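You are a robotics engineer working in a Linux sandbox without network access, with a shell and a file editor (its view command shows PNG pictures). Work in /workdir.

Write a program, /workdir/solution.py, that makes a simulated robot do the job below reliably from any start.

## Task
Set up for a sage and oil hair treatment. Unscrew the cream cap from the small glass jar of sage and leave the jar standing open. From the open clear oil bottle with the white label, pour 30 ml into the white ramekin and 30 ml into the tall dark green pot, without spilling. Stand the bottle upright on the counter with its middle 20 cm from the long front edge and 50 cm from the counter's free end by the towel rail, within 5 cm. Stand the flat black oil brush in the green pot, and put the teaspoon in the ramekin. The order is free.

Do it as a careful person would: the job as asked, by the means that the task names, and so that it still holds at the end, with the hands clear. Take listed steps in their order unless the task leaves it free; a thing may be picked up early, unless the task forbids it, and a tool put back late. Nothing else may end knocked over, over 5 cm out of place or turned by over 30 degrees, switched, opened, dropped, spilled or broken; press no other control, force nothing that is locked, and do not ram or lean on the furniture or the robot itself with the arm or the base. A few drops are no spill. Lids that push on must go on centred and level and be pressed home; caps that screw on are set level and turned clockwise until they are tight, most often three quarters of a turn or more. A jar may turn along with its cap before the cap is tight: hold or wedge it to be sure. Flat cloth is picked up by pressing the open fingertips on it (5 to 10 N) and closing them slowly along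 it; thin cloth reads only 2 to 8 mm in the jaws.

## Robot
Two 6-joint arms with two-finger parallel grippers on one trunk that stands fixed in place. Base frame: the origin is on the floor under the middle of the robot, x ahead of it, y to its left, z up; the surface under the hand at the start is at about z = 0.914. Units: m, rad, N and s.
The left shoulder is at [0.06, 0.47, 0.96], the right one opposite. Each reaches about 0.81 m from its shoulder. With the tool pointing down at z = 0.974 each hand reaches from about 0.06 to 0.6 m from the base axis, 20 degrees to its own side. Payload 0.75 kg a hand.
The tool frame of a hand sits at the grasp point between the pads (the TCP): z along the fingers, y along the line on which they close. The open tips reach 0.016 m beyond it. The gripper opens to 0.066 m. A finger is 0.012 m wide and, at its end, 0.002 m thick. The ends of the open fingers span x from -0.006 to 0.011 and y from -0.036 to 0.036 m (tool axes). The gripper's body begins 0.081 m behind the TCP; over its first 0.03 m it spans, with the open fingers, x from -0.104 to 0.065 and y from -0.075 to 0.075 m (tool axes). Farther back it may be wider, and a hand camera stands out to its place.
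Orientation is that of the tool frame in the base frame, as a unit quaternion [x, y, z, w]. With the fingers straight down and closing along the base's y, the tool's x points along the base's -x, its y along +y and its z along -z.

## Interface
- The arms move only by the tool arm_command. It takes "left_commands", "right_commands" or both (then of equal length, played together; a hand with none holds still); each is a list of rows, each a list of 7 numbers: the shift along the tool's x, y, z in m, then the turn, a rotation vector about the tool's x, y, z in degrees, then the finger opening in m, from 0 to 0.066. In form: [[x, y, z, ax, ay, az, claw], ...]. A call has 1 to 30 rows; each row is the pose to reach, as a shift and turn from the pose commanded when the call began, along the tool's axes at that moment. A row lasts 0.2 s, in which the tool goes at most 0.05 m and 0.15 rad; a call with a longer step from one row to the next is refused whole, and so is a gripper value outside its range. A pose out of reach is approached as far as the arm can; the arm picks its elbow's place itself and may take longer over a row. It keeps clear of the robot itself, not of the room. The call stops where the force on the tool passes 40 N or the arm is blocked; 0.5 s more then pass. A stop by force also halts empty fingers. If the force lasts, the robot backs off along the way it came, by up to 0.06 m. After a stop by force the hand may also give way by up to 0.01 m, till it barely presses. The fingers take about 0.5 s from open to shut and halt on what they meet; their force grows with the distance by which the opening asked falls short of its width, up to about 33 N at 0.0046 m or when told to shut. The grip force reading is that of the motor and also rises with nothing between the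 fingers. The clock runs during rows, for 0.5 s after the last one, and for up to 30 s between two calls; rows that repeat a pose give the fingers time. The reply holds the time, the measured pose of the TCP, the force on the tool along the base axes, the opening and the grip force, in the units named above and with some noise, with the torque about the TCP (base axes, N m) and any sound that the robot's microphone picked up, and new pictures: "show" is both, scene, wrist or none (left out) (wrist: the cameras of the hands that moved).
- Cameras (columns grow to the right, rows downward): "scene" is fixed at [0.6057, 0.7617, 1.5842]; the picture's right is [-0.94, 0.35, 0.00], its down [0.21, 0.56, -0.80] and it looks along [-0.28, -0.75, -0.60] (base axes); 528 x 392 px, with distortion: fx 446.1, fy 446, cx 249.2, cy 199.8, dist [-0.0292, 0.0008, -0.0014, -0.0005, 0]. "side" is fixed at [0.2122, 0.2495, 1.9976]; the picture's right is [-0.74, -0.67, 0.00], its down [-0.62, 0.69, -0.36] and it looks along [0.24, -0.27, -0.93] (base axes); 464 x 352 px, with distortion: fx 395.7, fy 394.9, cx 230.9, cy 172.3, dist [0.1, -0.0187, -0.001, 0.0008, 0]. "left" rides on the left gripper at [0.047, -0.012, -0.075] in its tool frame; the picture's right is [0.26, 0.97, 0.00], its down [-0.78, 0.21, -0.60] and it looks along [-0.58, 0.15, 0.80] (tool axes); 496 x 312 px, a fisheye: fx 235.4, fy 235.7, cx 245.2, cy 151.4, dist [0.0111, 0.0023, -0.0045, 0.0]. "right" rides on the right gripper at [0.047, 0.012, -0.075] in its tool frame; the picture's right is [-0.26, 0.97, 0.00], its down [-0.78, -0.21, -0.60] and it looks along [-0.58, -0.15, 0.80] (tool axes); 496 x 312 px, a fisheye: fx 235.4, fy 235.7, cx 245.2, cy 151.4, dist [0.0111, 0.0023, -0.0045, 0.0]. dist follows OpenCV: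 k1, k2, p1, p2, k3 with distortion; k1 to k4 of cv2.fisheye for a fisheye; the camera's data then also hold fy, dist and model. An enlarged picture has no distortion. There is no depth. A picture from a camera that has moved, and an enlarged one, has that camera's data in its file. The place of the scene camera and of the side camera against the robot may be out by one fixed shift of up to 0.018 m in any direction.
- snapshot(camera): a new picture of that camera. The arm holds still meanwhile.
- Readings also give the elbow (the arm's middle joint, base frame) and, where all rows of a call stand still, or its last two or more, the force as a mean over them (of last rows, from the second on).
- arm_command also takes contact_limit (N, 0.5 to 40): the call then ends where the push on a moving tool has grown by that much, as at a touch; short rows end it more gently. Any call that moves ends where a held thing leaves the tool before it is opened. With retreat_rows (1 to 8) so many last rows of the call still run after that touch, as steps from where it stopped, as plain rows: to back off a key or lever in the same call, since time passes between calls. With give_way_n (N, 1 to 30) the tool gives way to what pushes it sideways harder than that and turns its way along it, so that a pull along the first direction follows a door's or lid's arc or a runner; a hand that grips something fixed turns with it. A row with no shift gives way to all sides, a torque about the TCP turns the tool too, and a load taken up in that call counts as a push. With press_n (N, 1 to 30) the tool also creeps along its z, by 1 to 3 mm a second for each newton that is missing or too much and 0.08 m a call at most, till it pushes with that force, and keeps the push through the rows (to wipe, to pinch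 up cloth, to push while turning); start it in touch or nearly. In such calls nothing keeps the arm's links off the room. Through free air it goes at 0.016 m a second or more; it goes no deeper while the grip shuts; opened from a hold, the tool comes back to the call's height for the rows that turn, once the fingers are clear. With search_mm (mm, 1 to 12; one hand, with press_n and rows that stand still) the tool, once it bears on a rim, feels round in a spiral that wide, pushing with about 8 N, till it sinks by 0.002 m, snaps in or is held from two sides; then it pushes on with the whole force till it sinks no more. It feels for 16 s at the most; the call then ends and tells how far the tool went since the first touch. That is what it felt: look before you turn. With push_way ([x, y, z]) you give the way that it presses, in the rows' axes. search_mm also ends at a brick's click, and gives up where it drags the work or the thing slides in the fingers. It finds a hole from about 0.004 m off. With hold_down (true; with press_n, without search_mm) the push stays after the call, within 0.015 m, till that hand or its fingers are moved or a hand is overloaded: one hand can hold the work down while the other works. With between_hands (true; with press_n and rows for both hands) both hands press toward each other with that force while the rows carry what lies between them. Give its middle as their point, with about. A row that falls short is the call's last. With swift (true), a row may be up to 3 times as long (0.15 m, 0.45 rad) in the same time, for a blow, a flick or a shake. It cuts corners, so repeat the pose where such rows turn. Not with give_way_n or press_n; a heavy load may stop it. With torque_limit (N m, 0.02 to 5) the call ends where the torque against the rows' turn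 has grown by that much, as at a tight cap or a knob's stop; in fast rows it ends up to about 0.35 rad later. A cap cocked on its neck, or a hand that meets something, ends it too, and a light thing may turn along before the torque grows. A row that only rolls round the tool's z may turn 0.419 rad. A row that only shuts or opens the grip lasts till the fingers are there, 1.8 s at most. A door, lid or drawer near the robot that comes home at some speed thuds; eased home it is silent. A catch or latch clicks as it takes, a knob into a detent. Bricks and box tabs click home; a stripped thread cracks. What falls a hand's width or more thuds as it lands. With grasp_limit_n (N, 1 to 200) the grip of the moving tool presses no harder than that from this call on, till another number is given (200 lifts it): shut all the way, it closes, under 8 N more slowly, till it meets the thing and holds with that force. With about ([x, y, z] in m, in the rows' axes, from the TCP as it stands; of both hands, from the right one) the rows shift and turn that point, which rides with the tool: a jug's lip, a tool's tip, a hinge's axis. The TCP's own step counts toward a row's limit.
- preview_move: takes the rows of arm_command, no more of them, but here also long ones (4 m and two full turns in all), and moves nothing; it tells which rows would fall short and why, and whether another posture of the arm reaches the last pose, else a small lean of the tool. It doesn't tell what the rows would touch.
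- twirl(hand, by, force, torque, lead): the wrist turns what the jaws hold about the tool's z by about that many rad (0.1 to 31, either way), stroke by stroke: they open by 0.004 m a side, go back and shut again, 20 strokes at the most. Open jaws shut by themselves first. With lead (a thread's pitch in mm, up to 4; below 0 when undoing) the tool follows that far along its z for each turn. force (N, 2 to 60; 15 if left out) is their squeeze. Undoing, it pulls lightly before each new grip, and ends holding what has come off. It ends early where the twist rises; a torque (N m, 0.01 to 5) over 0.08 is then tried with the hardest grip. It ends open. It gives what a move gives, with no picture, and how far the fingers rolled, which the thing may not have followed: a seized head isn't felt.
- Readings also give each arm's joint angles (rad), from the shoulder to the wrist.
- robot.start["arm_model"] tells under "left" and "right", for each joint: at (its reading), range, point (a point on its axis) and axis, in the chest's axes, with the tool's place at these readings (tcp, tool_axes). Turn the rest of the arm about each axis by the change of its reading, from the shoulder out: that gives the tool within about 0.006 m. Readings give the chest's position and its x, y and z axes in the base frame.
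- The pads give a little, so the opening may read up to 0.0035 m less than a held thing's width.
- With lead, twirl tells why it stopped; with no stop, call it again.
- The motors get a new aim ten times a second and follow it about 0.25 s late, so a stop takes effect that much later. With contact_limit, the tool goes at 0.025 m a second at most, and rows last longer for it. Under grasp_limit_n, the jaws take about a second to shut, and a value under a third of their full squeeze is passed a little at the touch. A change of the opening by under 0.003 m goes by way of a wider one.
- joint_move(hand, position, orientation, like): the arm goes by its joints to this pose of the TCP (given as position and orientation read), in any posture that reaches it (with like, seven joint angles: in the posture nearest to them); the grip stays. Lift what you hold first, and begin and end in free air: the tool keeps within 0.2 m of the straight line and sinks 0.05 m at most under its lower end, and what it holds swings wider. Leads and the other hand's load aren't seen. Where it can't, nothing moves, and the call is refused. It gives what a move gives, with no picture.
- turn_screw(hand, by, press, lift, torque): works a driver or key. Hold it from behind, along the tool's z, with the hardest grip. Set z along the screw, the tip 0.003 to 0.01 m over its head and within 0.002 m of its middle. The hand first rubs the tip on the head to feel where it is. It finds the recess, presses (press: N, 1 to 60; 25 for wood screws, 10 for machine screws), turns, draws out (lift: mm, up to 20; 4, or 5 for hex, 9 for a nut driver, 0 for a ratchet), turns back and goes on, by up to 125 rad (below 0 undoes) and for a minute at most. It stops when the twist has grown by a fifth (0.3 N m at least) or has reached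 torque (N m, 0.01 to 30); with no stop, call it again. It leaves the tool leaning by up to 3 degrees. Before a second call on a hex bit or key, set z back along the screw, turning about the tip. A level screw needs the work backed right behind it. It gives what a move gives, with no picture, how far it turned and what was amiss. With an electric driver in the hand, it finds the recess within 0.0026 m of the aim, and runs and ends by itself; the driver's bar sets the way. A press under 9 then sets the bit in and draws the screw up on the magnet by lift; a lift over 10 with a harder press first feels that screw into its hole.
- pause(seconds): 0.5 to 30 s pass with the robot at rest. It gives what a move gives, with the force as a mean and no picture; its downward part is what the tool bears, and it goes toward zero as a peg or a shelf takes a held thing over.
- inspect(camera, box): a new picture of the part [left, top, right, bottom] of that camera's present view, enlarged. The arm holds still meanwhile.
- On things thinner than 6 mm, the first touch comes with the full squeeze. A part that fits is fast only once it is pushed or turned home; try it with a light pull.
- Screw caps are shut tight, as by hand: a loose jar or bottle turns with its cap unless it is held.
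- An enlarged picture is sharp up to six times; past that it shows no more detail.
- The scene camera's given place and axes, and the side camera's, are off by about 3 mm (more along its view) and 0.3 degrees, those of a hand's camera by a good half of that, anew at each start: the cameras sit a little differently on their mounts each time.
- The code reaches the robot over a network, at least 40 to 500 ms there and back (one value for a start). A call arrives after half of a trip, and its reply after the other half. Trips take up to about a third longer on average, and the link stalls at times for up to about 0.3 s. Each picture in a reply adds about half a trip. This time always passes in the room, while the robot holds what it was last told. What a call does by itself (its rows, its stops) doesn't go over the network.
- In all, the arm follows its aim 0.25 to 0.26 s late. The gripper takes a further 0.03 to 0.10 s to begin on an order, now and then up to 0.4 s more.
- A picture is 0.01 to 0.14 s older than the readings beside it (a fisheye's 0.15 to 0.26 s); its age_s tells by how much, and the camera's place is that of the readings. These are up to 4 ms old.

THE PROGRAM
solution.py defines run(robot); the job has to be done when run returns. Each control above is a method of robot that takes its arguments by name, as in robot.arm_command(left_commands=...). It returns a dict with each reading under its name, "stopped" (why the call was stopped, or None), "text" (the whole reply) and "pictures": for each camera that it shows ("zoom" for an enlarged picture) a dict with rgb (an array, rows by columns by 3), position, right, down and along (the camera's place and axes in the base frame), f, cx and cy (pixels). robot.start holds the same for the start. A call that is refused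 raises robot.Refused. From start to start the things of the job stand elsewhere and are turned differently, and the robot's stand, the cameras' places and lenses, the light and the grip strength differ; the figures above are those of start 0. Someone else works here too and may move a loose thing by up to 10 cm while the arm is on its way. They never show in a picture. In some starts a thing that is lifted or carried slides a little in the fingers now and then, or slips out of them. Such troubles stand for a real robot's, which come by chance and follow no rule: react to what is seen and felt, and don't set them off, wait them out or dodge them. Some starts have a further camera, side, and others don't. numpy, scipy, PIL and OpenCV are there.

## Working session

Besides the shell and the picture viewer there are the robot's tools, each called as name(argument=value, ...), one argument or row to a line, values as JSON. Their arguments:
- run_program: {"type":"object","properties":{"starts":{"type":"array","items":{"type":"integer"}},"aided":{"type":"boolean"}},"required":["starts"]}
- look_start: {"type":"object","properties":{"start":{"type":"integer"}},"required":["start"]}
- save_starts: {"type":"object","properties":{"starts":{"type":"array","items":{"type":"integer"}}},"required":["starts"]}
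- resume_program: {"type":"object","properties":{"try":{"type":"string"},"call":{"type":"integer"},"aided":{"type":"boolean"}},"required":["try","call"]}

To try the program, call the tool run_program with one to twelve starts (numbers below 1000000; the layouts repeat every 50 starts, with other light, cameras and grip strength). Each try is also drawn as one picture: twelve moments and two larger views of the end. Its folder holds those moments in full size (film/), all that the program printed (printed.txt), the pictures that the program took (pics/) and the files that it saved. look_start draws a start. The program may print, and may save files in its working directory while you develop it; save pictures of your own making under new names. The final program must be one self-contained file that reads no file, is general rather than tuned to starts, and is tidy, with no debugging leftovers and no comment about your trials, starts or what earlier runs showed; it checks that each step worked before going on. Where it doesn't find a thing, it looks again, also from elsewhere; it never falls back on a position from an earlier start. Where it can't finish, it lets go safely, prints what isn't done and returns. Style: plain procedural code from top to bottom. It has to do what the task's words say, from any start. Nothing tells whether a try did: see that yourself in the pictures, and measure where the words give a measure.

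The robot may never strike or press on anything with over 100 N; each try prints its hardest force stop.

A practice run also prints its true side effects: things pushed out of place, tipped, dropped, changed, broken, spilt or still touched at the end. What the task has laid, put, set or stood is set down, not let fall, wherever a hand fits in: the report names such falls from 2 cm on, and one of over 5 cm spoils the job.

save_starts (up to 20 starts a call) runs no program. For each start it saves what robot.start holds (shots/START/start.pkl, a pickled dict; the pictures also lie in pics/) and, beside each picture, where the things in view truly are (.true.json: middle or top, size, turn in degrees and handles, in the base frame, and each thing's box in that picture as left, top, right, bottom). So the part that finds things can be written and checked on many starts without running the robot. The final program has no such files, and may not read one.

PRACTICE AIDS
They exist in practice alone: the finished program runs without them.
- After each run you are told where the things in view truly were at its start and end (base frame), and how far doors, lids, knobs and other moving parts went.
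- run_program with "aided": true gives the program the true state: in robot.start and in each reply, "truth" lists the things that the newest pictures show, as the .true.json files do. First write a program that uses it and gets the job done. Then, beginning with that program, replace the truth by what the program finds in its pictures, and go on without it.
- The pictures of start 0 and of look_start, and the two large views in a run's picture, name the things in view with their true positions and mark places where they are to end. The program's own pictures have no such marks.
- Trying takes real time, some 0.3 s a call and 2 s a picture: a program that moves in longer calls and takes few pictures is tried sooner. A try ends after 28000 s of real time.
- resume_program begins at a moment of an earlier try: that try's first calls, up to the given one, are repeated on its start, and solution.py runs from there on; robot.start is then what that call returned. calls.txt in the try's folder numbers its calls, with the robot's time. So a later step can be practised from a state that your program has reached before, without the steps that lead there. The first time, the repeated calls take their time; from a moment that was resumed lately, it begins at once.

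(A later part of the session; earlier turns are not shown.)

```bash
cd /workdir && cat src/d_find.py src/e_oil.py
```

```text
# ---------------------------------------------------------------- the things and how they look

PALE, GREEN, DARK, SOLID = range(4)
LABEL_FOOT, BAND_FOOT, LABEL_TOP, BOTTLE_TOP = 0.019, 0.079, 0.085, 0.14
JAR_TOP, CAP_HEIGHT = 0.099, 0.016

# Round things, as cylinders: radius, foot, top, colour of the foot, of the wall and of the top (None: no clear edge).
ROUND = {
    "ramekin": [(0.045, 0.038, 0.046, None, PALE, PALE), (0.0425, 0.002, 0.036, SOLID, SOLID, None)],
    "pot": [(0.033, 0.0, 0.1, DARK, DARK, GREEN)],
    "jar": [(0.023, JAR_TOP - CAP_HEIGHT, JAR_TOP, None, SOLID, PALE), (0.02, 0.004, 0.075, None, SOLID, None)],
    "open jar": [(0.02, 0.004, 0.075, None, SOLID, SOLID)],
    "cap": [(0.023, 0.0, CAP_HEIGHT, None, SOLID, PALE)],
    "bottle": [(0.0235, LABEL_FOOT, 0.082, None, SOLID, SOLID)],
}
HEIGHT = {"ramekin": 0.046, "pot": 0.1, "jar": JAR_TOP, "open jar": 0.094, "cap": CAP_HEIGHT, "bottle": BOTTLE_TOP}

CLEAR = {"ramekin": 0.55, "pot": 0.4, "jar": 0.5, "open jar": 0.5, "cap": 0.5, "bottle": 0.5, "brush": 0.5, "spoon": 0.45}
WIDTH = {"bottle": 0.046, "jar": 0.044, "cap": 0.044, "brush": 0.009, "spoon": 0.005}

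# Flat things, as stations along their length: x, half width, height, colour up to the next station.
FLAT = {
    "brush": np.array([(-0.1, 0, 0.005, DARK), (-0.1, 0.0055, 0.005, DARK), (0.045, 0.0055, 0.005, DARK),
                       (0.045, 0.0178, 0.005, DARK), (0.075, 0.0178, 0.005, SOLID), (0.1, 0.0175, 0.005, SOLID),
                       (0.1, 0, 0.005, SOLID)]),
    "spoon": np.array([(x, width, z, SOLID) for x, width, z in (
        (-0.07, 0, 0.002), (-0.066, 0.0047, 0.002), (-0.045, 0.0043, 0.005), (0.015, 0.002, 0.013),
        (0.023, 0.004, 0.011), (0.031, 0.0115, 0.01), (0.044, 0.0145, 0.009), (0.057, 0.012, 0.009),
        (0.066, 0.007, 0.009), (0.07, 0, 0.009))]),
}


def body_balls(name):
    """Balls (x, y, z, radius in the thing's frame) that cover it."""
    if name in FLAT:
        x, width, z, _ = FLAT[name].T
        along = np.linspace(x[0] + 0.008, x[-1] - 0.008, 12)
        return np.c_[along, 0 * along, np.interp(along, x, z), np.interp(along, x, width) + 0.003]
    radius, height = ROUND[name][0][0], HEIGHT[name]
    ball = min(radius, 0.7 * height)
    balls = [(0, 0, z, ball) for z in np.linspace(0.6 * ball, height - 0.6 * ball, int(1.5 * height / ball))]
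    if name == "bottle":
        return np.array(balls[:-2] + [(0, 0, 0.1, radius), (0, 0, height - 0.008, 0.013)])
    rim = [(*spin(2, a)[:2, 0] * (radius - 0.008), z, 0.01) for a in np.arange(12) * np.pi / 6 for z in (0.008, height - 0.008)]
    return np.array(balls + rim * (ball < radius))


def placed_balls(name, pose):
    balls = body_balls(name)
    return np.c_[apply(pose, balls[:, :3]), balls[:, 3]]


def posts(name):
    """Upright cylinders (x, y, radius, height over the counter) that cover the thing where it is."""
    pose = S.place[name]
    if name in ROUND:
        return [(*pose[:2, 3], ROUND[name][0][0], HEIGHT[name])]
    return [(x, y, radius, z - COUNTER + min(radius, 0.006)) for x, y, z, radius in placed_balls(name, pose)]


def outline(name, eye):
    """Points on the thing's outline as seen from the eye, their outward normals and the colour inside them."""
    lines = []
    if name in FLAT:
        for side in (1, -1):
            corners = FLAT[name][:, :3] * [1, side, 1]
            for a, b, colour in zip(corners, corners[1:], FLAT[name][:, 3]):
                lines.append((np.linspace(a, b, int(norm(b - a) / 0.005) + 2), np.cross(UP * side, b - a), colour))
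    for radius, foot, top, foot_colour, wall_colour, top_colour in ROUND.get(name, ()):
        facing = np.arctan2(eye[1], eye[0])
        half = np.arccos(min(radius / (norm(eye[:2]) + 1e-9), 1))
        for z, colour, way in ((foot, foot_colour, -1), (top, top_colour, 1)):
            first, last = (half, 2 * np.pi - half) if way * (eye[2] - z) > 0 else (-half, half)
            if colour is not None and last > first:
                radial = spin(2, facing + np.linspace(first, last, int((last - first) * radius / 0.004) + 2))[:, :3, 0]
                lines.append((radius * radial + z * UP, radial[1:] + way * UP, colour))
        slant = norm(eye[:2]) / norm(eye - top * UP)
        for radial in spin(2, facing + np.array([-half, half]))[:, :3, 0] if half else ():
            heights = np.linspace(foot, top, int((top - foot) * slant / 0.004) + 2)
            lines.append((radius * radial + np.outer(heights, UP), radial, wall_colour))
    return edge_points(lines, eye)


def edge_points(lines, eye):
    points, normals, colours = [], [], []
    for line, outward, colour in lines:
        points.append((line[1:] + line[:-1]) / 2)
        normal = np.cross(np.diff(line, axis=0), points[-1] - eye)
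        normals.append(normal * np.sign((normal * outward).sum(1))[:, None] / norm(normal, axis=1)[:, None])
        colours += [int(colour)] * len(normal)
    return np.vstack(points), np.vstack(normals), np.array(colours)


def ramp(values, low, high):
    return np.clip((values - low) / (high - low), 0, 1)


def colour_layers(picture):
    """How pale, green, dark and unlike wood each pixel is, and its colour with the wood's grain and glare taken out."""
    rgb = blur(picture["rgb"].astype(np.float32), 0.6) + 1
    red, green, blue = np.moveaxis(rgb, -1, 0)
    sure = (red > 90) & (blue < 0.3 * red) & (green < 0.8 * red)
    picture["even"] = rgb = rgb / (np.median(red[sure]) if sure.mean() > 0.03 else 180)
    red, green, blue = np.moveaxis(rgb, -1, 0)
    span = int(min(0.055 * picture["f"] / max(picture["pose"][2, 3] - COUNTER, 0.1), 150))
    glare = cv2.morphologyEx(blur(blue, span / 12), cv2.MORPH_OPEN, np.ones((span, span)))
    glare = np.clip(1.2 * glare - 0.12, 0, 0.45) * ramp(red, 0.85, 1.0)
    wood = ramp((blue - glare) / red, 0.27, 0.13) * ramp(green / red, 0.92, 0.82)
    solid, bright = 1 - wood * ramp(red, 0.15, 0.3), np.maximum(red, green)
    plain = solid[..., None] * rgb + (1 - solid[..., None]) * np.float32([0.9, 0.5, 0.0])
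    return np.dstack([solid * ramp(bright, 0.55, 0.8) * ramp(green / red, 0.78, 0.88), ramp(red / green, 0.95, 0.75),
                      solid * ramp(bright - glare, 0.9, 0.7), solid]), plain


def paint_balls(mask, picture, balls):
    ray = balls[:, :3] - picture["pose"][:3, 3]
    depth = norm(ray, axis=1) if picture.get("model") == "fisheye" else ray @ picture["pose"][:3, 2]
    ahead = (ray @ picture["pose"][:3, 2] > 0.2 * norm(ray, axis=1)) & (depth > balls[:, 3])
    for pixel, size in zip(project(picture, balls[ahead, :3]), (balls[:, 3] / depth)[ahead]):
        cv2.circle(mask, tuple(int(v) for v in pixel), int(picture["f"] * np.tan(np.arcsin(size))) + 1, 0, -1)


def prepare(picture):
    """Adds the picture's colour layers, and a mask of what the robot and its load do not hide."""
    picture["colours"], picture["plain"] = colour_layers(picture)
    mask = np.ones(picture["rgb"].shape[:2], np.float32)
    for hand in HANDS:
        gap, tool = S.reply[hand + "_finger_gap"], tool_pose(hand)
        if picture["camera"] != hand:
            centres, radii = arm_balls(hand, joints(hand), gap)
            upper = np.linspace(SHOULDER[hand], true_links(hand, joints(hand))[0][:3, 3], 8)
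            paint_balls(mask, picture, np.r_[np.c_[centres, radii + 0.004], np.c_[upper, np.full(8, 0.05)]])
            continue
        for side in (-1, 1):
            corners = [(x, side * (gap / 2 + y), z) for xs, ys, z in FINGER for x in xs for y in ys]
            pixels = project(dict(picture, pose=picture["mount"]), np.linspace(corners, corners[::-1], 5).reshape(-1, 3))
            cv2.fillConvexPoly(mask, cv2.convexHull(pixels.astype(np.int32)), 0)
        mask[shrink(picture["rgb"].max(-1) < 8, 3)] = 0
    picture["free"] = mask
    picture["held"] = {name: tool_pose(hand) @ pose for hand, (name, pose) in S.held.items()}
    return picture


FINGER = [((-0.008, 0.008), (-0.001, 0.004), 0.018), ((-0.033, 0.02), (-0.001, 0.03), -0.045),
          ((-0.04, 0.0), (0.0, 0.045), -0.05)]


def open_view(picture, name, where=None):
    """The mask of what neither the robot nor the other things hide; those behind `where` do not count."""
    mask, eye = picture["free"].copy(), picture["pose"][:3, 3]
    for other, pose in {**S.place, **picture["held"]}.items():
        if other != name:
            balls = placed_balls(other, pose)
            if where is not None:
                balls = balls[norm(balls[:, :3] - eye, axis=1) < norm(where - eye)]
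            paint_balls(mask, picture, balls)
    return mask


def candidates(name, pictures, near=None):
    """The likeliest poses of the thing on the counter, by its colours and its shape."""
    cell = 3 * MAP_STEP
    grid = map_grid(3)
    masks = [open_view(picture, name) for picture in pictures]

    def layer(colour, height):
        total, weight = 0, 1e-3
        for picture, mask in zip(pictures, masks):
            points = grid + height * UP
            size = pixel_size(picture, points)
            smooth = blur(picture["colours"][..., colour], max(0.3, 0.3 * cell / np.percentile(size, 10)))
            image, seen = sample(picture, np.dstack([smooth, mask]), points)
            trust = seen * image[..., 1] / (1 + (size / 0.004) ** 2)
            total, weight = total + trust * image[..., 0], weight + trust
        return (total / weight).astype(np.float32)

    def contrast(image, inside, around):
        return cv2.filter2D(image, -1, (inside / inside.sum() - around / around.sum()).astype(np.float32))

    x, y = np.meshgrid(*[np.arange(-38, 39) * cell] * 2, indexing="ij")
    scores, yaws = [], [0.0]
    if name in FLAT:
        yaws = np.arange(72) * np.pi / 36
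        image, stations = layer(SOLID, 0.006), FLAT[name]
        for yaw in yaws:
            along, across = x * np.cos(yaw) + y * np.sin(yaw), np.abs(y * np.cos(yaw) - x * np.sin(yaw))
            beyond = np.maximum(across - np.interp(along, *stations[1:-1, :2].T), np.abs(along) - stations[-1, 0])
            scores.append(contrast(image, ramp(beyond, cell / 2, -cell / 2), (beyond > cell) & (beyond < 0.012)))
    else:
        radius, foot, top, _, wall_colour, top_colour = ROUND[name][0]
        beyond = np.hypot(x, y) - radius
        inside, around = (beyond < 0) & (beyond > -0.022), (beyond > cell) & (beyond < 0.014)
        scores.append(0.7 * contrast(layer(top_colour, top), inside, around)
                      + 0.3 * contrast(layer(SOLID, HEIGHT[name] / 3), inside, around))
    scores = np.array(scores)
    allowed = ((grid[..., 0] > S.edge) & (grid[..., 0] < S.edge + (0.29 if near is None else 0.36)) & (grid[..., 1] < S.end)
               & (grid[..., 1] > S.end - 1.0))
    if near is not None:
        allowed &= norm(grid[..., :2] - near[:2, 3], axis=-1) < 0.14
    best, found = np.where(allowed, scores.max(0), -1), []
    while len(found) < 3 and best.max() > 0.15:
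        i, j = np.unravel_index(best.argmax(), best.shape)
        found.append((shift(grid[i, j]) @ spin(2, yaws[scores[:, i, j].argmax()]), best[i, j]))
        best[(norm(grid - grid[i, j], axis=-1) < 0.025) | (best < 0.6 * found[0][1])] = -1
    return found


def fit(name, views, spread, frame=np.eye(4), edges=outline):
    """Shifts and turns the thing, by about `spread` along the frame's axes, until its outline lies on edges.

    Each view is a picture and the thing's expected pose in it. Gives the change of the pose in the thing's own
    frame, the share of the outline that shows as an edge and the share of it that is in view.
    """
    prepared = []
    for picture, pose in views:
        eye = apply(inv(pose), [picture["pose"][:3, 3]])[0]
        points, normals, colours = edges(name, eye)
        mask = open_view(picture, name, pose[:3, 3])
        pixel = norm(points - eye, axis=1) / picture["f"]
        local = dict(picture, pose=inv(pose) @ picture["pose"])
        free, seen = sample(local, mask, points[None])
        keep = (seen & (free > 0.9))[0]
        if keep.sum() > 5:
            prepared.append((local, points[keep], normals[keep], colours[keep], pixel[keep], keep.mean()))
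    if not prepared:
        return np.eye(4), 0.0, 0.0
    weights = np.array([share / (np.median(pixel) + 0.0007) for *_, pixel, share in prepared])

    def support(changes, reach):
        shares = []
        for local, points, normals, colours, pixel, _ in prepared:
            step = normals * np.maximum(1.3 * pixel, reach)[:, None]
            inner, outer = [project(local, apply(changes, points + way * step)).astype(np.float32) for way in (-1, 1)]
            jump = cv2.remap(local["plain"], inner, None, 1) - cv2.remap(local["plain"], outer, None, 1)
            right = np.take_along_axis(cv2.remap(local["colours"], inner, None, 1), colours[None, :, None], -1)[..., 0]
            shares.append((np.tanh(norm(jump, axis=-1) / 0.3) * (0.2 + 0.8 * right)).mean(1))
        return weights @ shares / weights.sum()

    random = np.random.default_rng(0)
    mean, scatter = np.zeros(6), np.eye(6)
    for count, reach in ((1500, 0.003), (500, 0.002), (300, 0.0014), (300, 0.001), (300, 0.0007), (300, 0.0005), (300, 0.0004)):
        trials = random.multivariate_normal(mean, scatter, count)
        x = trials * spread
        changes = frame @ shift(x[:, :3]) @ spin(2, x[:, 5]) @ spin(1, x[:, 4]) @ spin(0, x[:, 3]) @ inv(frame)
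        scores = support(changes, reach)
        best = np.argsort(0.004 * (trials ** 2 * (spread > 0)).sum(1) - scores)[:20]
        mean, scatter = trials[best].mean(0), 1.5 * np.cov(trials[best].T) + 0.05 * scatter
    return changes[best[0]], scores[best[0]], max(share for *_, share in prepared)


def refit(name, pictures, pose):
    """The pose of a thing on the counter that is close to this one, how well it fits and how much of it shows."""
    spread = np.array([0.004, 0.004, 0, 0, 0, rad(3) * (name in FLAT)])
    change, quality, share = fit(name, [(picture, pose) for picture in pictures], spread)
    return pose @ change, quality, share


def find(name, pictures, near=None):
    """The thing's pose on the counter, or None if the pictures do not show it well enough."""
    best, found = 0, None
    for pose, score in candidates(name, pictures, near):
        pose, quality, share = refit(name, pictures, pose)
        if quality > CLEAR[name] and share > 0.3 and quality + score / 2 > best:
            best, found = quality + score / 2, pose
    return found


def find_counter(pictures):
    """Where the wood ends toward the robot and toward the left."""
    grid = map_grid(2)
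    wood = np.full(grid.shape[:2], np.nan)
    for picture in pictures:
        image, seen = sample(picture, np.dstack([picture["colours"][..., SOLID], picture["free"]]), grid)
        seen &= (image[..., 1] > 0.9) & (pixel_size(picture, grid) < 0.008)
        wood = np.fmin(wood, np.where(seen, 1 - 2 * image[..., 0], np.nan))
    wood = np.where(wood > 0, wood, np.nan_to_num(wood) / 3) * (grid[..., 1] > -0.4)
    counter = np.cumsum(np.cumsum(wood[::-1], 0)[::-1], 1)
    i, j = np.unravel_index(counter.argmax(), counter.shape)
    S.edge, S.end = grid[i, j, :2]


# ---------------------------------------------------------------- the bottle seen from close by

WINDOW_MIDDLE, WINDOW_HALF = rad(90), rad(65)
BOTTLE_RADIUS, OIL_RADIUS = 0.0242, 0.0228
BOTTLE_FLOOR, LIP_RADIUS = 0.005, 0.009
BOTTLE_INSIDE = np.array([(0.098, OIL_RADIUS), (0.106, 0.0213), (0.114, 0.0173), (0.122, 0.0093), (BOTTLE_TOP, LIP_RADIUS)])
ML_PER_METRE = 1e6 * np.pi * OIL_RADIUS ** 2


def on_wall(angles, heights, radius=BOTTLE_RADIUS):
    return np.stack(np.broadcast_arrays(radius * np.cos(angles), radius * np.sin(angles), heights), -1)


def label_edges(name, eye):
    """The bottle's sides, and the edges of its label and of the label's brown band on the side toward the eye."""
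    facing, half = np.arctan2(eye[1], eye[0]), np.arccos(BOTTLE_RADIUS / norm(eye[:2]))
    heights = np.linspace(LABEL_FOOT, LABEL_TOP, 21)
    ends = [angle for angle in WINDOW_MIDDLE + np.array([-1, 1]) * WINDOW_HALF if abs(wrap(angle - facing)) < half - 0.15]
    lines = [(on_wall(angle, heights), spin(2, angle)[:3, 0] + spin(2, angle)[:3, 1], SOLID)
             for angle in [facing - half, facing + half, *ends]]
    for angle in facing + np.arange(0.15 - half, half - 0.2, 0.08):
        if abs(wrap(angle + 0.04 - WINDOW_MIDDLE)) > WINDOW_HALF + 0.1:
            lines += [(on_wall(angle + np.array([0, 0.08]), z), UP, SOLID) for z in (LABEL_FOOT, BAND_FOOT, LABEL_TOP)]
    return edge_points(lines, eye)


def fit_bottle(picture, pose, spread):
    """The bottle's pose in a picture from its side, and how well its edges fit.

    The spread is for shifts toward the camera, across and up, then for turns about these three ways.
    """
    bare = dict(picture, plain=2 * picture["even"], colours=np.ones_like(picture["colours"]),
                free=np.ones_like(picture["free"]))
    for scale in (1, 0.4):
        eye = apply(inv(pose), [picture["pose"][:3, 3]])[0]
        frame = shift(0, 0, 0.05) @ spin(2, np.arctan2(eye[1], eye[0]))
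        change, quality, _ = fit("bottle", [(bare, pose)], scale * np.array(spread), frame, label_edges)
        pose = pose @ change
    return pose, quality


def turn_to_label(picture, pose):
    """The bottle's pose, turned about its axis so that the label's brown band lies where the picture shows it."""
    eye = apply(inv(pose), [picture["pose"][:3, 3]])[0]
    angles = np.arctan2(eye[1], eye[0]) + rad(np.arange(-66, 67, 2.0))
    heights = (BAND_FOOT + LABEL_TOP) / 2 + np.arange(-9, 10)[:, None] * 0.001
    green = np.log(sample(picture, picture["even"][..., 1] + 0.03, apply(pose, on_wall(angles, heights)))[0])
    band = ramp(np.minimum(green[:-12], green[12:]) - green[6:-6], 0.1, 0.6) - 0.5
    turns = rad(np.arange(0, 360, 2.0))
    covered = np.abs(wrap(angles - turns[:, None] - WINDOW_MIDDLE)) > WINDOW_HALF
    score = (band @ covered.T).max(0)
    best = np.exp(1j * turns[score > score.max() - 0.3]).mean()
    return pose @ spin(2, np.angle(best))


def window_angle(grip):
    """How far the gap in the label is from facing the hand's camera, for poses of the bottle in the tool frame."""
    return np.abs(wrap(np.arctan2(-grip[..., 2, 1], -grip[..., 2, 0]) - WINDOW_MIDDLE))


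def oil_level(picture, pose, low, high):
    """How high, from low to high, the oil stands in the nearly upright bottle. None if it does not show."""
    eye = apply(inv(pose), [picture["pose"][:3, 3]])[0]
    angles = np.arctan2(eye[1], eye[0]) + rad(np.arange(-55, 56, 1.0))
    angles = angles[np.abs(wrap(angles - WINDOW_MIDDLE)) < WINDOW_HALF - rad(5)]
    if len(angles) < 8:
        return None
    levels = np.arange(low - 0.002, high + 0.002, 0.0002)
    points = apply(pose, on_wall(angles, 0.0, OIL_RADIUS))
    rise = (pose[2, 3] + levels[:, None] * pose[2, 2] - points[:, 2]) / pose[2, 2]
    wall = sample(picture, np.log(picture["even"] + 0.05), points + rise[..., None] * pose[:3, 2])[0]
    yellow = cv2.blur(wall[..., 1] - wall[..., 2], (3, 7))
    step = np.median(yellow[:-10] - yellow[10:], axis=1)
    return levels[5 + step.argmax()] if step.max() > 0.03 else None


def tilt_that_keeps(volume):
    """The tilt at which this many millilitres stay in the bottle, standing a little over its lip."""
    tilts = rad(np.arange(110, 50, -0.5))[:, None]
    z = np.arange(BOTTLE_FLOOR, BOTTLE_TOP, 0.0005)
    radius = np.interp(z, *BOTTLE_INSIDE.T)
    fill = np.clip((((BOTTLE_TOP - z) * np.cos(tilts) + 0.003) / np.sin(tilts) - LIP_RADIUS) / radius, -1, 1)
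    kept = 1e6 * 0.0005 * (radius ** 2 * (np.arcsin(fill) + fill * np.sqrt(1 - fill ** 2) + np.pi / 2)).sum(1)
    return np.interp(volume, kept, tilts[:, 0])
```

```bash
cd /workdir && cat src/f_look.py src/g_task.py
```

```text
# ---------------------------------------------------------------- keeping track of the things

THINGS = ("pot", "ramekin", "jar", "bottle", "brush", "spoon")
OUTWARD = {"left": 1, "right": -1}

# Where a hand's camera overlooks the counter: x, y (outward), z, heading from straight out of the shoulder, pitch, roll.
LOOKOUTS = ((0.33, 0.22, 1.12, 0, 90, 0), (0.43, 0.22, 1.12, 0, 78, 90), (0.42, 0.12, 1.12, 0, 65, 0),
            (0.48, 0.08, 1.16, -30, 30, -90), (0.45, 0.16, 1.16, 30, 30, 90), (0.4, 0.16, 1.16, 0, 45, 150))


def heading(hand, point):
    return np.arctan2(point[..., 1] - SHOULDER[hand][1], point[..., 0] - SHOULDER[hand][0])


def overlook(hand, lookouts):
    """Pictures of the counter from the hand's camera."""
    pictures, side = [], OUTWARD[hand]
    for x, y, z, yaw, pitch, roll in lookouts:
        point = np.array([x, side * y, z])
        options = postures(hand, shift(point) @ aim(heading(hand, point) + side * rad(yaw), rad(pitch), -side * rad(roll)))
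        if np.isfinite(strain(options).min()):
            travel(hand, options[strain(options).argmin()], tolerance=0.05)
            pictures.append(hand_picture(hand))
    park(hand)
    return pictures


def park(hand):
    if np.abs(joints(hand) - READY).max() > rad(8):
        travel(hand, READY, OPEN, tolerance=0.05)


def survey():
    """Maps the counter, calibrates both arms on the map and finds the things."""
    S.fixed = {camera: prepare(dict(picture, camera=camera, pose=camera_pose(picture)))
               for camera, picture in S.robot.start["pictures"].items() if camera not in HANDS}
    main = "side" if "side" in S.fixed else "scene"
    find_counter(list(S.fixed.values()))
    tiles = [fixed_picture(main, [(x + dx, y + dy, COUNTER) for dx in (-0.13, 0.13) for dy in (-0.17, 0.17)])
             for x in (0.37, 0.62) for y in (-0.42, -0.1, 0.22)]
    tiles = [tile for tile in tiles if tile] + [S.fixed[main]]
    build_map(tiles)
    for camera, picture in S.fixed.items():
        pose = picture["pose"]
        if camera != main and register(picture)[0] < 0.6:
            picture["pose"] = pose
    views = [picture for hand in HANDS for picture in overlook(hand, LOOKOUTS)]
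    if min(len(S.sightings[hand]) for hand in HANDS) < 3:
        raise GiveUp("the hand cameras cannot find their place on the counter")
    place_map(tiles[:-1] + list(S.fixed.values()) + views)
    find_counter(list(S.fixed.values()) + views)
    pictures = [fixed_picture(camera) for camera in S.fixed] + [view for view in views if view["pose"][2, 2] < -0.6]
    for name in THINGS:
        pose = find(name, pictures)
        if pose is not None:
            S.place[name] = pose
    build_map(tiles)


def track(name, pictures):
    """Finds the thing at or near its last place. Tells whether the pictures show it."""
    pose, quality, share = refit(name, pictures, S.place[name])
    if quality < CLEAR[name] + 0.15 or share < 0.3:
        pose = find(name, pictures, S.place[name])
    if pose is not None:
        if name in ROUND:
            pose[:3, :3] = S.place[name][:3, :3]
        if norm(pose[:3, 3] - S.place[name][:3, 3]) > 0.015 and name == "bottle":
            S.label_known = False
        S.place[name] = pose
    return pose is not None


def look_over():
    """Checks with the fixed cameras that the things which they can see have not been moved."""
    pictures = [fixed_picture(camera) for camera in S.fixed]
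    for name in set(S.place) - S.stowed:
        known = S.place[name]
        if refit(name, pictures, known)[2] > 0.5 and track(name, pictures):
            if norm(S.place[name][:3, 3] - known[:3, 3]) < 0.012:
                S.place[name] = known
    return pictures


def close_ups(name):
    corners = apply(shift(S.place[name][:3, 3]), np.array(combos([-0.12, 0.12], [-0.12, 0.12], [0, 0.1])).T)
    return [picture for picture in (fixed_picture(camera, corners) for camera in S.fixed) if picture]


def search(name):
    """Looks for a thing whose place is not known, from the fixed cameras and then from both hands."""
    near = S.lost.get(name)
    pictures = [fixed_picture(camera) for camera in S.fixed]
    for hand in [hand for hand in HANDS if hand not in S.held] + [None]:
        pose = find(name, pictures, near)
        if pose is None and hand is None:
            pose = find(name, pictures)
        if pose is not None:
            S.place[name] = pose
            S.label_known &= name != "bottle"
            return
        if hand:
            pictures += overlook(hand, LOOKOUTS[:3])
    raise GiveUp(f"the {name} cannot be found")


def look_at(name, hand):
    """Measures the place of the thing in front of the hand anew."""
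    picture = hand_picture(hand)
    if name == "bottle" and see_bottle(picture):
        return
    pose, quality, share = refit(name, [picture], S.place[name])
    if name != "bottle" and quality > CLEAR[name] + 0.15 and share > 0.3:
        S.place[name] = pose
    elif not track(name, close_ups(name) + [picture] * (name != "bottle")):
        S.lost[name] = S.place.pop(name)
        raise GiveUp(f"the {name} is no longer where it was")
    elif name == "bottle":
        see_bottle(picture)


def see_bottle(picture):
    """Measures the standing bottle and its label in a picture from its side. Tells whether it is there."""
    pose = S.place["bottle"] if S.label_known else turn_to_label(picture, S.place["bottle"])
    pose, quality = fit_bottle(picture, pose, [0.003, 0.005, 0.002, 0, 0, rad(8)])
    if quality > 0.7:
        pose[2, 3] = COUNTER
        S.place["bottle"], S.label_known = pose, True
    return quality > 0.7


def look_in_hand(hand):
    """Measures how the held thing sits in the fingers."""
    check_grip(hand)
    picture = hand_picture(hand)
    name, grip = S.held[hand]
    tool = tool_pose(hand)
    if name == "bottle":
        pose, quality = fit_bottle(picture, tool @ grip, [0.004, 0.002, 0.005, rad(0.7), rad(4), rad(6)])
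    else:
        reach = 0.004 if name in FLAT else 0.002
        spread = np.array([reach, 0.0015, 0.001, 0, rad(4) * (name in FLAT), rad(0.7)])
        change, quality, _ = fit(name, [(picture, tool @ grip)], spread, inv(grip) @ shift(0, 0, 0.012))
        pose = tool @ grip @ change
    if quality > 0.65:
        S.held[hand] = (name, inv(tool) @ pose)
    return picture


# ---------------------------------------------------------------- picking up and putting down

OPENING = {"bottle": OPEN, "jar": OPEN, "cap": OPEN, "brush": 0.034, "spoon": 0.03}
BACK_OFF = shift(0, 0, np.array([-0.07, -0.035, 0.0]))
CIRCLE = np.arange(24) * np.pi / 12


def handle_grasps(places):
    """Tool poses, in a flat thing's frame, with the fingertips on the counter at these places along its handle."""
    x, yaw, lean = combos(places, [0, np.pi], rad(np.arange(-48, 49, 12)))
    poses = shift(x, 0, 0.006 * np.abs(np.sin(lean)) - 0.001) @ aim(yaw, np.pi / 2 + lean) @ shift(0, 0, -0.016)
    return poses, 40 * np.abs(x - places[0]) + 0.3 * yaw + 2.5 * lean ** 2


# For each thing: tool poses in its frame, and their costs.
GRASPS = {
    "bottle": (shift(0, 0, 0.05) @ aim(np.arange(36) * np.pi / 18, rad(22)) @ shift(0, 0, 0.006), 0),
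    "jar": (shift(0, 0, 0.093) @ aim(*combos(CIRCLE, rad([80, 65, 50]))), 0),
    "spoon": handle_grasps((-0.04, -0.054)),
    "brush": handle_grasps((-0.04, -0.065)),
}


def reach(hand, plan, look, claw=None):
    """Goes to the start of the plan's cheapest option and looks, until what it sees leaves that option the best."""
    for looks in range(6):
        cost, q = plan()
        miss = np.nan_to_num(inv(tool_pose(hand)) @ tool_pose(hand, q[:, 0]) - np.eye(4), nan=1)
        here = (norm(miss[:, :3, 3], axis=1) < 0.018) & (norm(miss[:, :3, :3], axis=(1, 2)) < 0.2) & (looks > 0)
        best = (cost - 1.5 * here).argmin()
        if np.isinf(cost[best]):
            raise GiveUp(f"the {hand} hand has no room or reach")
        if here[best]:
            return best, q[best]
        travel(hand, q[best, 0], claw)
        look()
    raise GiveUp("the things keep moving")


def rate_grasps(hand, name, poses, grasps, way_in=BACK_OFF):
    """The cost of each grasp (last axis) of the thing at each of the poses, and the postures."""
    tools = poses[..., None, :, :] @ grasps
    cost, q = rate(hand, tools.reshape(-1, 1, 4, 4) @ way_in, OPENING[name], touch=(name, "counter"))
    return cost.reshape(tools.shape[:-2]), q


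def grasp(hand, name, grasps, extra=lambda: 0, way_in=BACK_OFF):
    """Shuts the fingers on the thing with the best of the grasps. Gives the thing's pose in the tool frame."""
    def plan():
        cost, q = rate_grasps(hand, name, S.place[name], grasps, way_in)
        return cost + extra(), q

    best, _ = reach(hand, plan, lambda: look_at(name, hand), OPENING[name])
    target = S.place[name] @ grasps[best]
    glide(hand, target @ way_in[0], tolerance=0.005)
    glide(hand, target @ shift(0, 0, -0.015 if name in FLAT else -0.035))
    glide(hand, target, step=0.005, rounds=1 if name in FLAT else 4)
    grip = inv(tool_pose(hand)) @ S.place[name]
    if not 0.5 * WIDTH[name] < fingers(hand, 0) < WIDTH[name] + 0.006:
        raise GiveUp(f"the fingers missed the {name}")
    grip[1, 3] = 0
    if name in FLAT:
        grip[:3, :3] = inv(grasps[best])[:3, :3]
    return grip


def pick(hand, name, suits=lambda grips: 0):
    """Picks the thing up and lifts it a little. suits gives the cost of going on with each pose in the tool frame."""
    grasps, awkward = GRASPS[name]
    S.held[hand] = (name, grasp(hand, name, grasps, lambda: awkward + suits(inv(grasps))))
    del S.place[name]
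    glide(hand, shift(0, 0, 0.03) @ tool_pose(hand), step=0.005, tolerance=0.005)
    look_in_hand(hand)


def pick_cost(hand, name, poses, suits=lambda grips: 0):
    grasps, awkward = GRASPS[name]
    extra = awkward + suits(inv(grasps)) + np.zeros(len(grasps))
    usable = extra < 20
    return (rate_grasps(hand, name, poses, grasps[usable])[0] + extra[usable]).min(-1, initial=np.inf)


def rate_put(hand, load, targets, rise=0.03, touch=("counter",)):
    """The cost of lowering the load to each target from above and of drawing the open hand back."""
    tools = targets @ inv(load[1])
    cost, q = rate(hand, shift(0, 0, np.array([rise, rise / 2, 0])) @ tools[:, None], WIDTH[load[0]], load, touch)
    usable = np.isfinite(cost)
    cost[usable] += rate(hand, tools[usable, None] @ BACK_OFF[::-1], OPENING[load[0]], touch=touch)[0]
    return cost / 2, q


def lower(hand, options, rise=0.03, into=None):
    """Lowers the load onto the best of the targets that options() gives with their costs."""
    def plan():
        targets, extra = options()
        cost, q = rate_put(hand, S.held[hand], targets, rise, ("counter", into))
        return cost + extra, q

    def look():
        look_in_hand(hand)
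        if into is None:
            look_over()
        elif not track(into, close_ups(into)):
            raise GiveUp(f"the {into} is no longer where it was")

    best, _ = reach(hand, plan, look)
    target = options()[0][best] @ inv(S.held[hand][1])
    glide(hand, shift(0, 0, rise) @ target)
    glide(hand, shift(0, 0, 0.012) @ target)
    glide(hand, shift(0, 0, -0.002 * (into is None)) @ target, step=0.003, rounds=1)


def release(hand):
    name, grip = S.held.pop(hand)
    pose = tool_pose(hand) @ grip
    if name in ROUND:
        pose = shift(*pose[:2, 3], COUNTER) @ spin(2, np.arctan2(pose[1, 0], pose[0, 0]))
    S.place[name] = pose
    fingers(hand, OPENING[name])
    glide(hand, tool_pose(hand) @ BACK_OFF[0], tolerance=0.01)


def standing_on(spots):
    """Poses of a thing on each of the spots, turned every way."""
    return (shift(spots)[:, None] @ spin(2, CIRCLE)).reshape(-1, 4, 4)


def set_aside(hand, taker=None, suits=lambda grips: 0):
    """Sets the held thing down on a free spot close by; with a taker, so that this hand can pick it up well."""
    name = S.held[hand][0]
    x, y = combos(S.edge + np.arange(0.06, 0.26, 0.03), S.end - np.arange(0.08, 0.9, 0.03))
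    spots = np.stack([x, y, np.full(len(x), COUNTER)], -1)
    spots = spots[room_clearance(spots[:, None] + 0.005 * UP, np.zeros(1), ("counter",)) > 0.035]
    cost = 3 * norm(spots - tool_pose(hand)[:3, 3], axis=1)
    for user in {hand, taker or hand}:
        cost += 30 * np.maximum(0, norm(spots - SHOULDER[user], axis=1) - (0.55 if name in FLAT else 0.66))
    best = np.argsort(cost)[:40]
    targets, cost = standing_on(spots[best]), np.repeat(cost[best] / 3, len(CIRCLE))
    over_edge = apply(targets, body_balls(name)[:, :3])[..., 0].min(1) < S.edge + 0.02
    usable = (rate_put(hand, S.held[hand], targets)[0] < 8) & ~over_edge
    if not usable.any():
        raise GiveUp(f"there is no room to set the {name} down")
    targets, cost = targets[usable], cost[usable]
    if taker:
        cost += pick_cost(taker, name, targets, suits)
    best = np.argsort(cost)[:100]
    lower(hand, lambda: (targets[best], cost[best]))
    release(hand)


def fetch(hand, name, suits=lambda grips: 0):
    """Gets the thing into this hand in a way that suits, if need be by setting it down elsewhere first."""
    for _ in range(6):
        if S.held:
            holder = next(iter(S.held))
            if holder == hand and np.min(suits(S.held[hand][1][None])) < 9:
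                return
            set_aside(holder, hand, suits)
            if holder != hand:
                park(holder)
            continue
        need(name)
        cost = {taker: pick_cost(taker, name, S.place[name]) for taker in HANDS}
        if pick_cost(hand, name, S.place[name], suits) < min(cost.values()) + np.min(suits(inv(GRASPS[name][0]))) + 4:
            pick(hand, name, suits)
        else:
            pick(min(HANDS, key=lambda taker: cost[taker] + (taker != hand)), name)
    raise GiveUp(f"the {name} cannot be taken as needed")


# ---------------------------------------------------------------- the oil

PORTION = 30.0


def window_cost(grips):
    angle = window_angle(grips)
    return S.label_known * (2 * ramp(angle, rad(45), rad(100)) ** 2 + 5 * (angle > rad(98)) + 4 * (angle > rad(106)))


def roll_for(tool, grip, tilt, side):
    """The roll of the wrist, to this side, that gives the bottle the tilt."""
    up, axis = tool[..., 2, :3], grip[:3, 2]
    along, across = up[..., :2] @ axis[:2], up[..., 1] * axis[0] - up[..., 0] * axis[1]
    swing = np.arccos(np.clip((np.cos(tilt) - up[..., 2] * axis[2]) / np.hypot(along, across), -1, 1))
    return np.arctan2(across, along) + side * swing


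def pour_options(hand, name, grip, tilt):
    """Places beside the vessel from which a roll of the wrist alone brings the bottle's mouth over it."""
    turn, side, lift = combos(rad(np.arange(-70, 71, 10)), [-1, 1], [0.0, 0.015, 0.03])
    vessel = S.place[name][:3, 3]
    ahead = inv(grip)[:3, 2]
    tools = spin(2, heading(hand, vessel) + turn - np.arctan2(ahead[1], ahead[0])) @ inv(grip)
    roll = roll_for(tools, grip, tilt, side)
    tipped = tools @ spin(2, roll) @ grip
    lip = apply(tipped, [(0, 0, BOTTLE_TOP + 0.008)])[:, 0]
    tools = shift(vessel + np.outer(HEIGHT[name] + 0.036 + lift, UP) - lip) @ tools
    runs = tools[:, None] @ spin(2, np.outer(roll, np.linspace(0, 1.03, 7)))
    cost, q = rate(hand, runs, WIDTH["bottle"], ("bottle", grip))
    return cost + 100 * lift, q


def pouring_hand(name):
    grip = inv(GRASPS["bottle"][0][0])
    cost = {hand: pour_options(hand, name, grip, rad(90))[0].min() for hand in HANDS}
    return min(HANDS, key=lambda hand: cost[hand] + 3 * (hand != next(iter(S.held), "right")))


def bottle_tilt(hand):
    return np.arccos((tool_pose(hand) @ S.held[hand][1])[2, 2])


def tip(hand, tilt, side):
    """Rolls the bottle to the tilt, lets the oil run and rolls it back. Gives the tilt that it had."""
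    def roll_by(angle, speed):
        steps = np.linspace(0, angle, int(abs(angle) / rad(speed) / 0.2) + 2)[1:]
        follow(hand, list(joints(hand) + np.outer(steps, np.eye(6)[5])))
        check_grip(hand)

    upright = joints(hand)[5]
    for short, speed in ((rad(9), 35), (rad(1.5), 10), (0, 5)):
        tool = tool_pose(hand) @ spin(2, upright - joints(hand)[5])
        roll_by(upright + roll_for(tool, S.held[hand][1], tilt - short, side) - joints(hand)[5], speed)
    call("pause", seconds=5)
    reached = bottle_tilt(hand)
    roll_by(upright - joints(hand)[5], 40)
    call("pause", seconds=1)
    return reached


def pour(name):
    """Pours the portion in a few goes, reading the level in the bottle after each."""
    need(name)
    hand = pouring_hand(name)
    fetch(hand, "bottle", window_cost)
    if S.level is None:
        S.level = oil_level(look_in_hand(hand), tool_pose(hand) @ S.held[hand][1], 0.066, 0.092)
    if S.level is None:
        raise GiveUp("the oil's level does not show")

    def look():
        look_in_hand(hand)
        if not track(name, close_ups(name)):
            raise GiveUp(f"the {name} is no longer where it was")

    def tilt_for(amount):
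        return tilt_that_keeps((S.level - BOTTLE_FLOOR) * ML_PER_METRE - amount)

    offset, reserve = 0.0, 11.0
    for _ in range(6):
        missing = PORTION - S.poured[name]
        if missing < 2.5:
            return
        _, q = reach(hand, lambda: pour_options(hand, name, S.held[hand][1], tilt_for(missing)), look)
        glide(hand, tool_pose(hand, q[0]), tolerance=0.002)
        amount = max(missing - reserve, missing / 3)
        reached = tip(hand, tilt_for(amount) + offset, np.sign(q[-1, 5] - q[0, 5]))
        picture = look_in_hand(hand)
        level = oil_level(picture, tool_pose(hand) @ S.held[hand][1], S.level - (amount + 14) / ML_PER_METRE, S.level + 0.002)
        gone = amount if level is None else (S.level - level) * ML_PER_METRE
        offset = reached - tilt_for(gone) if gone > 2 else offset + rad(1)
        reserve = 0.0 if gone > 2 else reserve
        S.poured[name] += gone
        S.level -= gone / ML_PER_METRE
    raise GiveUp("the oil does not run as it should")


def bottle_goal():
    return np.array([S.edge + 0.2, S.end - 0.5, COUNTER])


def stand_bottle():
    x, y = combos(*[np.arange(-2, 3) * 0.0125] * 2)
    off = np.hypot(x, y)
    spots, off = bottle_goal() + np.c_[x, y, 0 * x][off < 0.03], off[off < 0.03]

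    def options():
        return standing_on(spots), np.repeat((off / 0.015) ** 2, len(CIRCLE))

    for _ in range(3):
        if "bottle" in S.place and norm(S.place["bottle"][:3, 3] - bottle_goal()) < 0.035:
            return
        hand = next(iter(S.held), "right")
        if hand == "left" and (rate_put(hand, S.held[hand], options()[0])[0] + options()[1]).min() > 5:
            hand = "right"
        fetch(hand, "bottle")
        lower(hand, options)
        release(hand)
        park(hand)
        confirm("bottle")
    raise GiveUp("the bottle does not stay at its place")


# ---------------------------------------------------------------- the spoon and the brush

def spoon_targets():
    """The bowl on the ramekin's floor near the far wall and the handle just over the rim, with each pose's cost."""
    yaw, roll = combos(np.arange(18) * np.pi / 9, rad([0, -20, 20, -38, 38, -55, 55]))
    bowl = shift(S.place["ramekin"][:3, 3]) @ spin(2, yaw) @ shift(0.008, 0, 0.024)
    return bowl @ spin(1, rad(30)) @ spin(0, roll) @ shift(-0.046, 0, -0.009), 2.5 * roll ** 2


def brush_targets():
    """The bristles on the pot's floor and the handle leaning toward the rim, with each pose's cost."""
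    yaw, lean = combos(np.arange(24) * np.pi / 12, [1, -1])
    foot = shift(S.place["pot"][:3, 3]) @ spin(2, yaw) @ shift(0.007 * lean, 0, 0.012)
    return foot @ spin(1, np.pi / 2 - lean * rad(11)) @ shift(-0.1, 0, -0.004), 0.3 * (lean < 0)


def stow(name, vessel, targets, rise):
    """Puts the spoon in the ramekin or the brush in the pot."""
    def suits(hand):
        poses, extra = targets()
        touch = ("counter", vessel, name)
        return lambda grips: np.array([(rate_put(hand, (name, grip), poses, rise, touch)[0] + extra).min() for grip in grips])

    need(name, vessel)
    direct = {hand: pick_cost(hand, name, S.place[name], suits(hand)) for hand in HANDS}
    hand = min(HANDS, key=lambda hand: min(direct[hand], 5 + suits(hand)(inv(GRASPS[name][0])).min()))
    fetch(hand, name, suits(hand))
    lower(hand, targets, rise, vessel)
    release(hand)
    S.stowed.add(name)
    park(hand)
    confirm(name)


# ---------------------------------------------------------------- the jar

JAR_HOLDS = shift(0, 0, 0.04) @ aim(rad(np.arange(-70, 11, 5)), 0) @ shift(0, 0, 0.004)
CAP_GRASPS = shift(0, 0, 0.101) @ aim(rad(np.arange(-30, 91, 15)), np.pi / 2)
CAP_WAY_IN = shift(0, 0, np.array([-0.04, 0.0]))


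def rate_workplace(spots):
    """The cost of holding the jar level from beyond the counter's edge with the left hand, and of turning its cap."""
    return (rate_grasps("left", "jar", shift(spots), JAR_HOLDS)[0].min(-1)
            + rate_grasps("right", "jar", shift(spots), CAP_GRASPS, CAP_WAY_IN)[0].min(-1))


def open_jar():
    """The right hand stands the jar at the front edge, the left holds it there and the right unscrews the cap."""
    def options():
        x, y = combos(S.edge + np.array([0.034, 0.042]), np.arange(-0.26, 0.12, 0.02))
        spots = np.stack([x, y, np.full(len(x), COUNTER)], -1)
        return standing_on(spots), np.repeat(rate_workplace(spots) - 60 * (x - x[0]), len(CIRCLE))

    need("jar")
    if rate_workplace(S.place["jar"][:3, 3]) > 8:
        pick("right", "jar")
        lower("right", options)
        release("right")
    S.place["jar"] = shift(S.place["jar"][:3, 3])
    grasp("left", "jar", JAR_HOLDS)
    grip = grasp("right", "jar", CAP_GRASPS, way_in=CAP_WAY_IN)
    for _ in range(3):
        reply = call("twirl", hand="right", by=-12.0, force=30, torque=2.0, lead=-3.0)
        restart_command("right")
        hand_picture("right")
        if reply["right_finger_gap"] < 0.047:
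            break
    else:
        raise GiveUp("the cap does not come off")
    fingers("right", 0)
    S.held["right"] = ("cap", grip @ shift(0, 0, JAR_TOP - CAP_HEIGHT))
    S.place["open jar"] = S.place.pop("jar")
    glide("right", shift(0, 0, 0.03) @ tool_pose("right"), step=0.004, tolerance=0.005)
    look_in_hand("right")
    hand_picture("left")
    fingers("left", OPEN)
    glide("left", tool_pose("left") @ BACK_OFF[0], tolerance=0.01)
    park("left")
    set_aside("right")
    park("right")
    confirm("open jar")
    confirm("cap")


# ---------------------------------------------------------------- the job

def need(*names):
    for name in names:
        if name not in S.place:
            search(name)


def confirm(name):
    """Checks in close-ups that the thing is where it was put."""
    pictures = close_ups(name)
    if name not in S.stowed and not track(name, pictures):
        S.lost[name] = S.place.pop(name)
        raise GiveUp(f"the {name} is not where it was put")


def recover():
    """Sets down what the hands hold, draws them back and looks at the counter."""
    for hand in HANDS[::-1]:
        try:
            if hand in S.held:
                set_aside(hand)
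            elif np.abs(joints(hand) - READY).max() > rad(8):
                fingers(hand, min(OPEN, S.reply[hand + "_finger_gap"] + 0.025))
                if tool_pose(hand)[2, 3] < COUNTER + 0.12:
                    glide(hand, tool_pose(hand) @ BACK_OFF[0], tolerance=0.01)
            park(hand)
        except GiveUp as reason:
            print(f"The {hand} hand cannot be drawn back: {reason}.")
    look_over()


def attempt(text, step, *arguments):
    """Tries a step a few times. Tells whether it worked."""
    for _ in range(3):
        try:
            step(*arguments)
            return True
        except (GiveUp, S.robot.Refused) as reason:
            print(f"While trying to {text}: {reason}.")
            recover()
    print(f"Not done: {text}.")
    return False


def run(robot):
    vars(S).update(robot=robot, reply=robot.start, command={}, pull={}, claw={hand: OPEN for hand in HANDS},
                   error={hand: np.zeros(9) for hand in HANDS}, sightings={hand: [] for hand in HANDS},
                   map_placed=False, place={}, held={}, lost={}, stowed=set(), label_known=False, level=None,
                   poured={"ramekin": 0.0, "pot": 0.0})
    for hand in HANDS:
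        restart_command(hand)
        S.pull[hand] *= 0
    survey()
    vessels = sorted(S.poured, key=lambda name: S.place[name][1, 3] if name in S.place else 1)
    for name in vessels:
        attempt(f"pour 30 ml into the {name}", pour, name)
    attempt("stand the bottle at its place", stand_bottle)
    attempt("put the teaspoon in the ramekin", stow, "spoon", "ramekin", spoon_targets, 0.05)
    attempt("unscrew the jar's cap", open_jar)
    attempt("stand the brush in the pot", stow, "brush", "pot", brush_targets, 0.105)
    recover()
```

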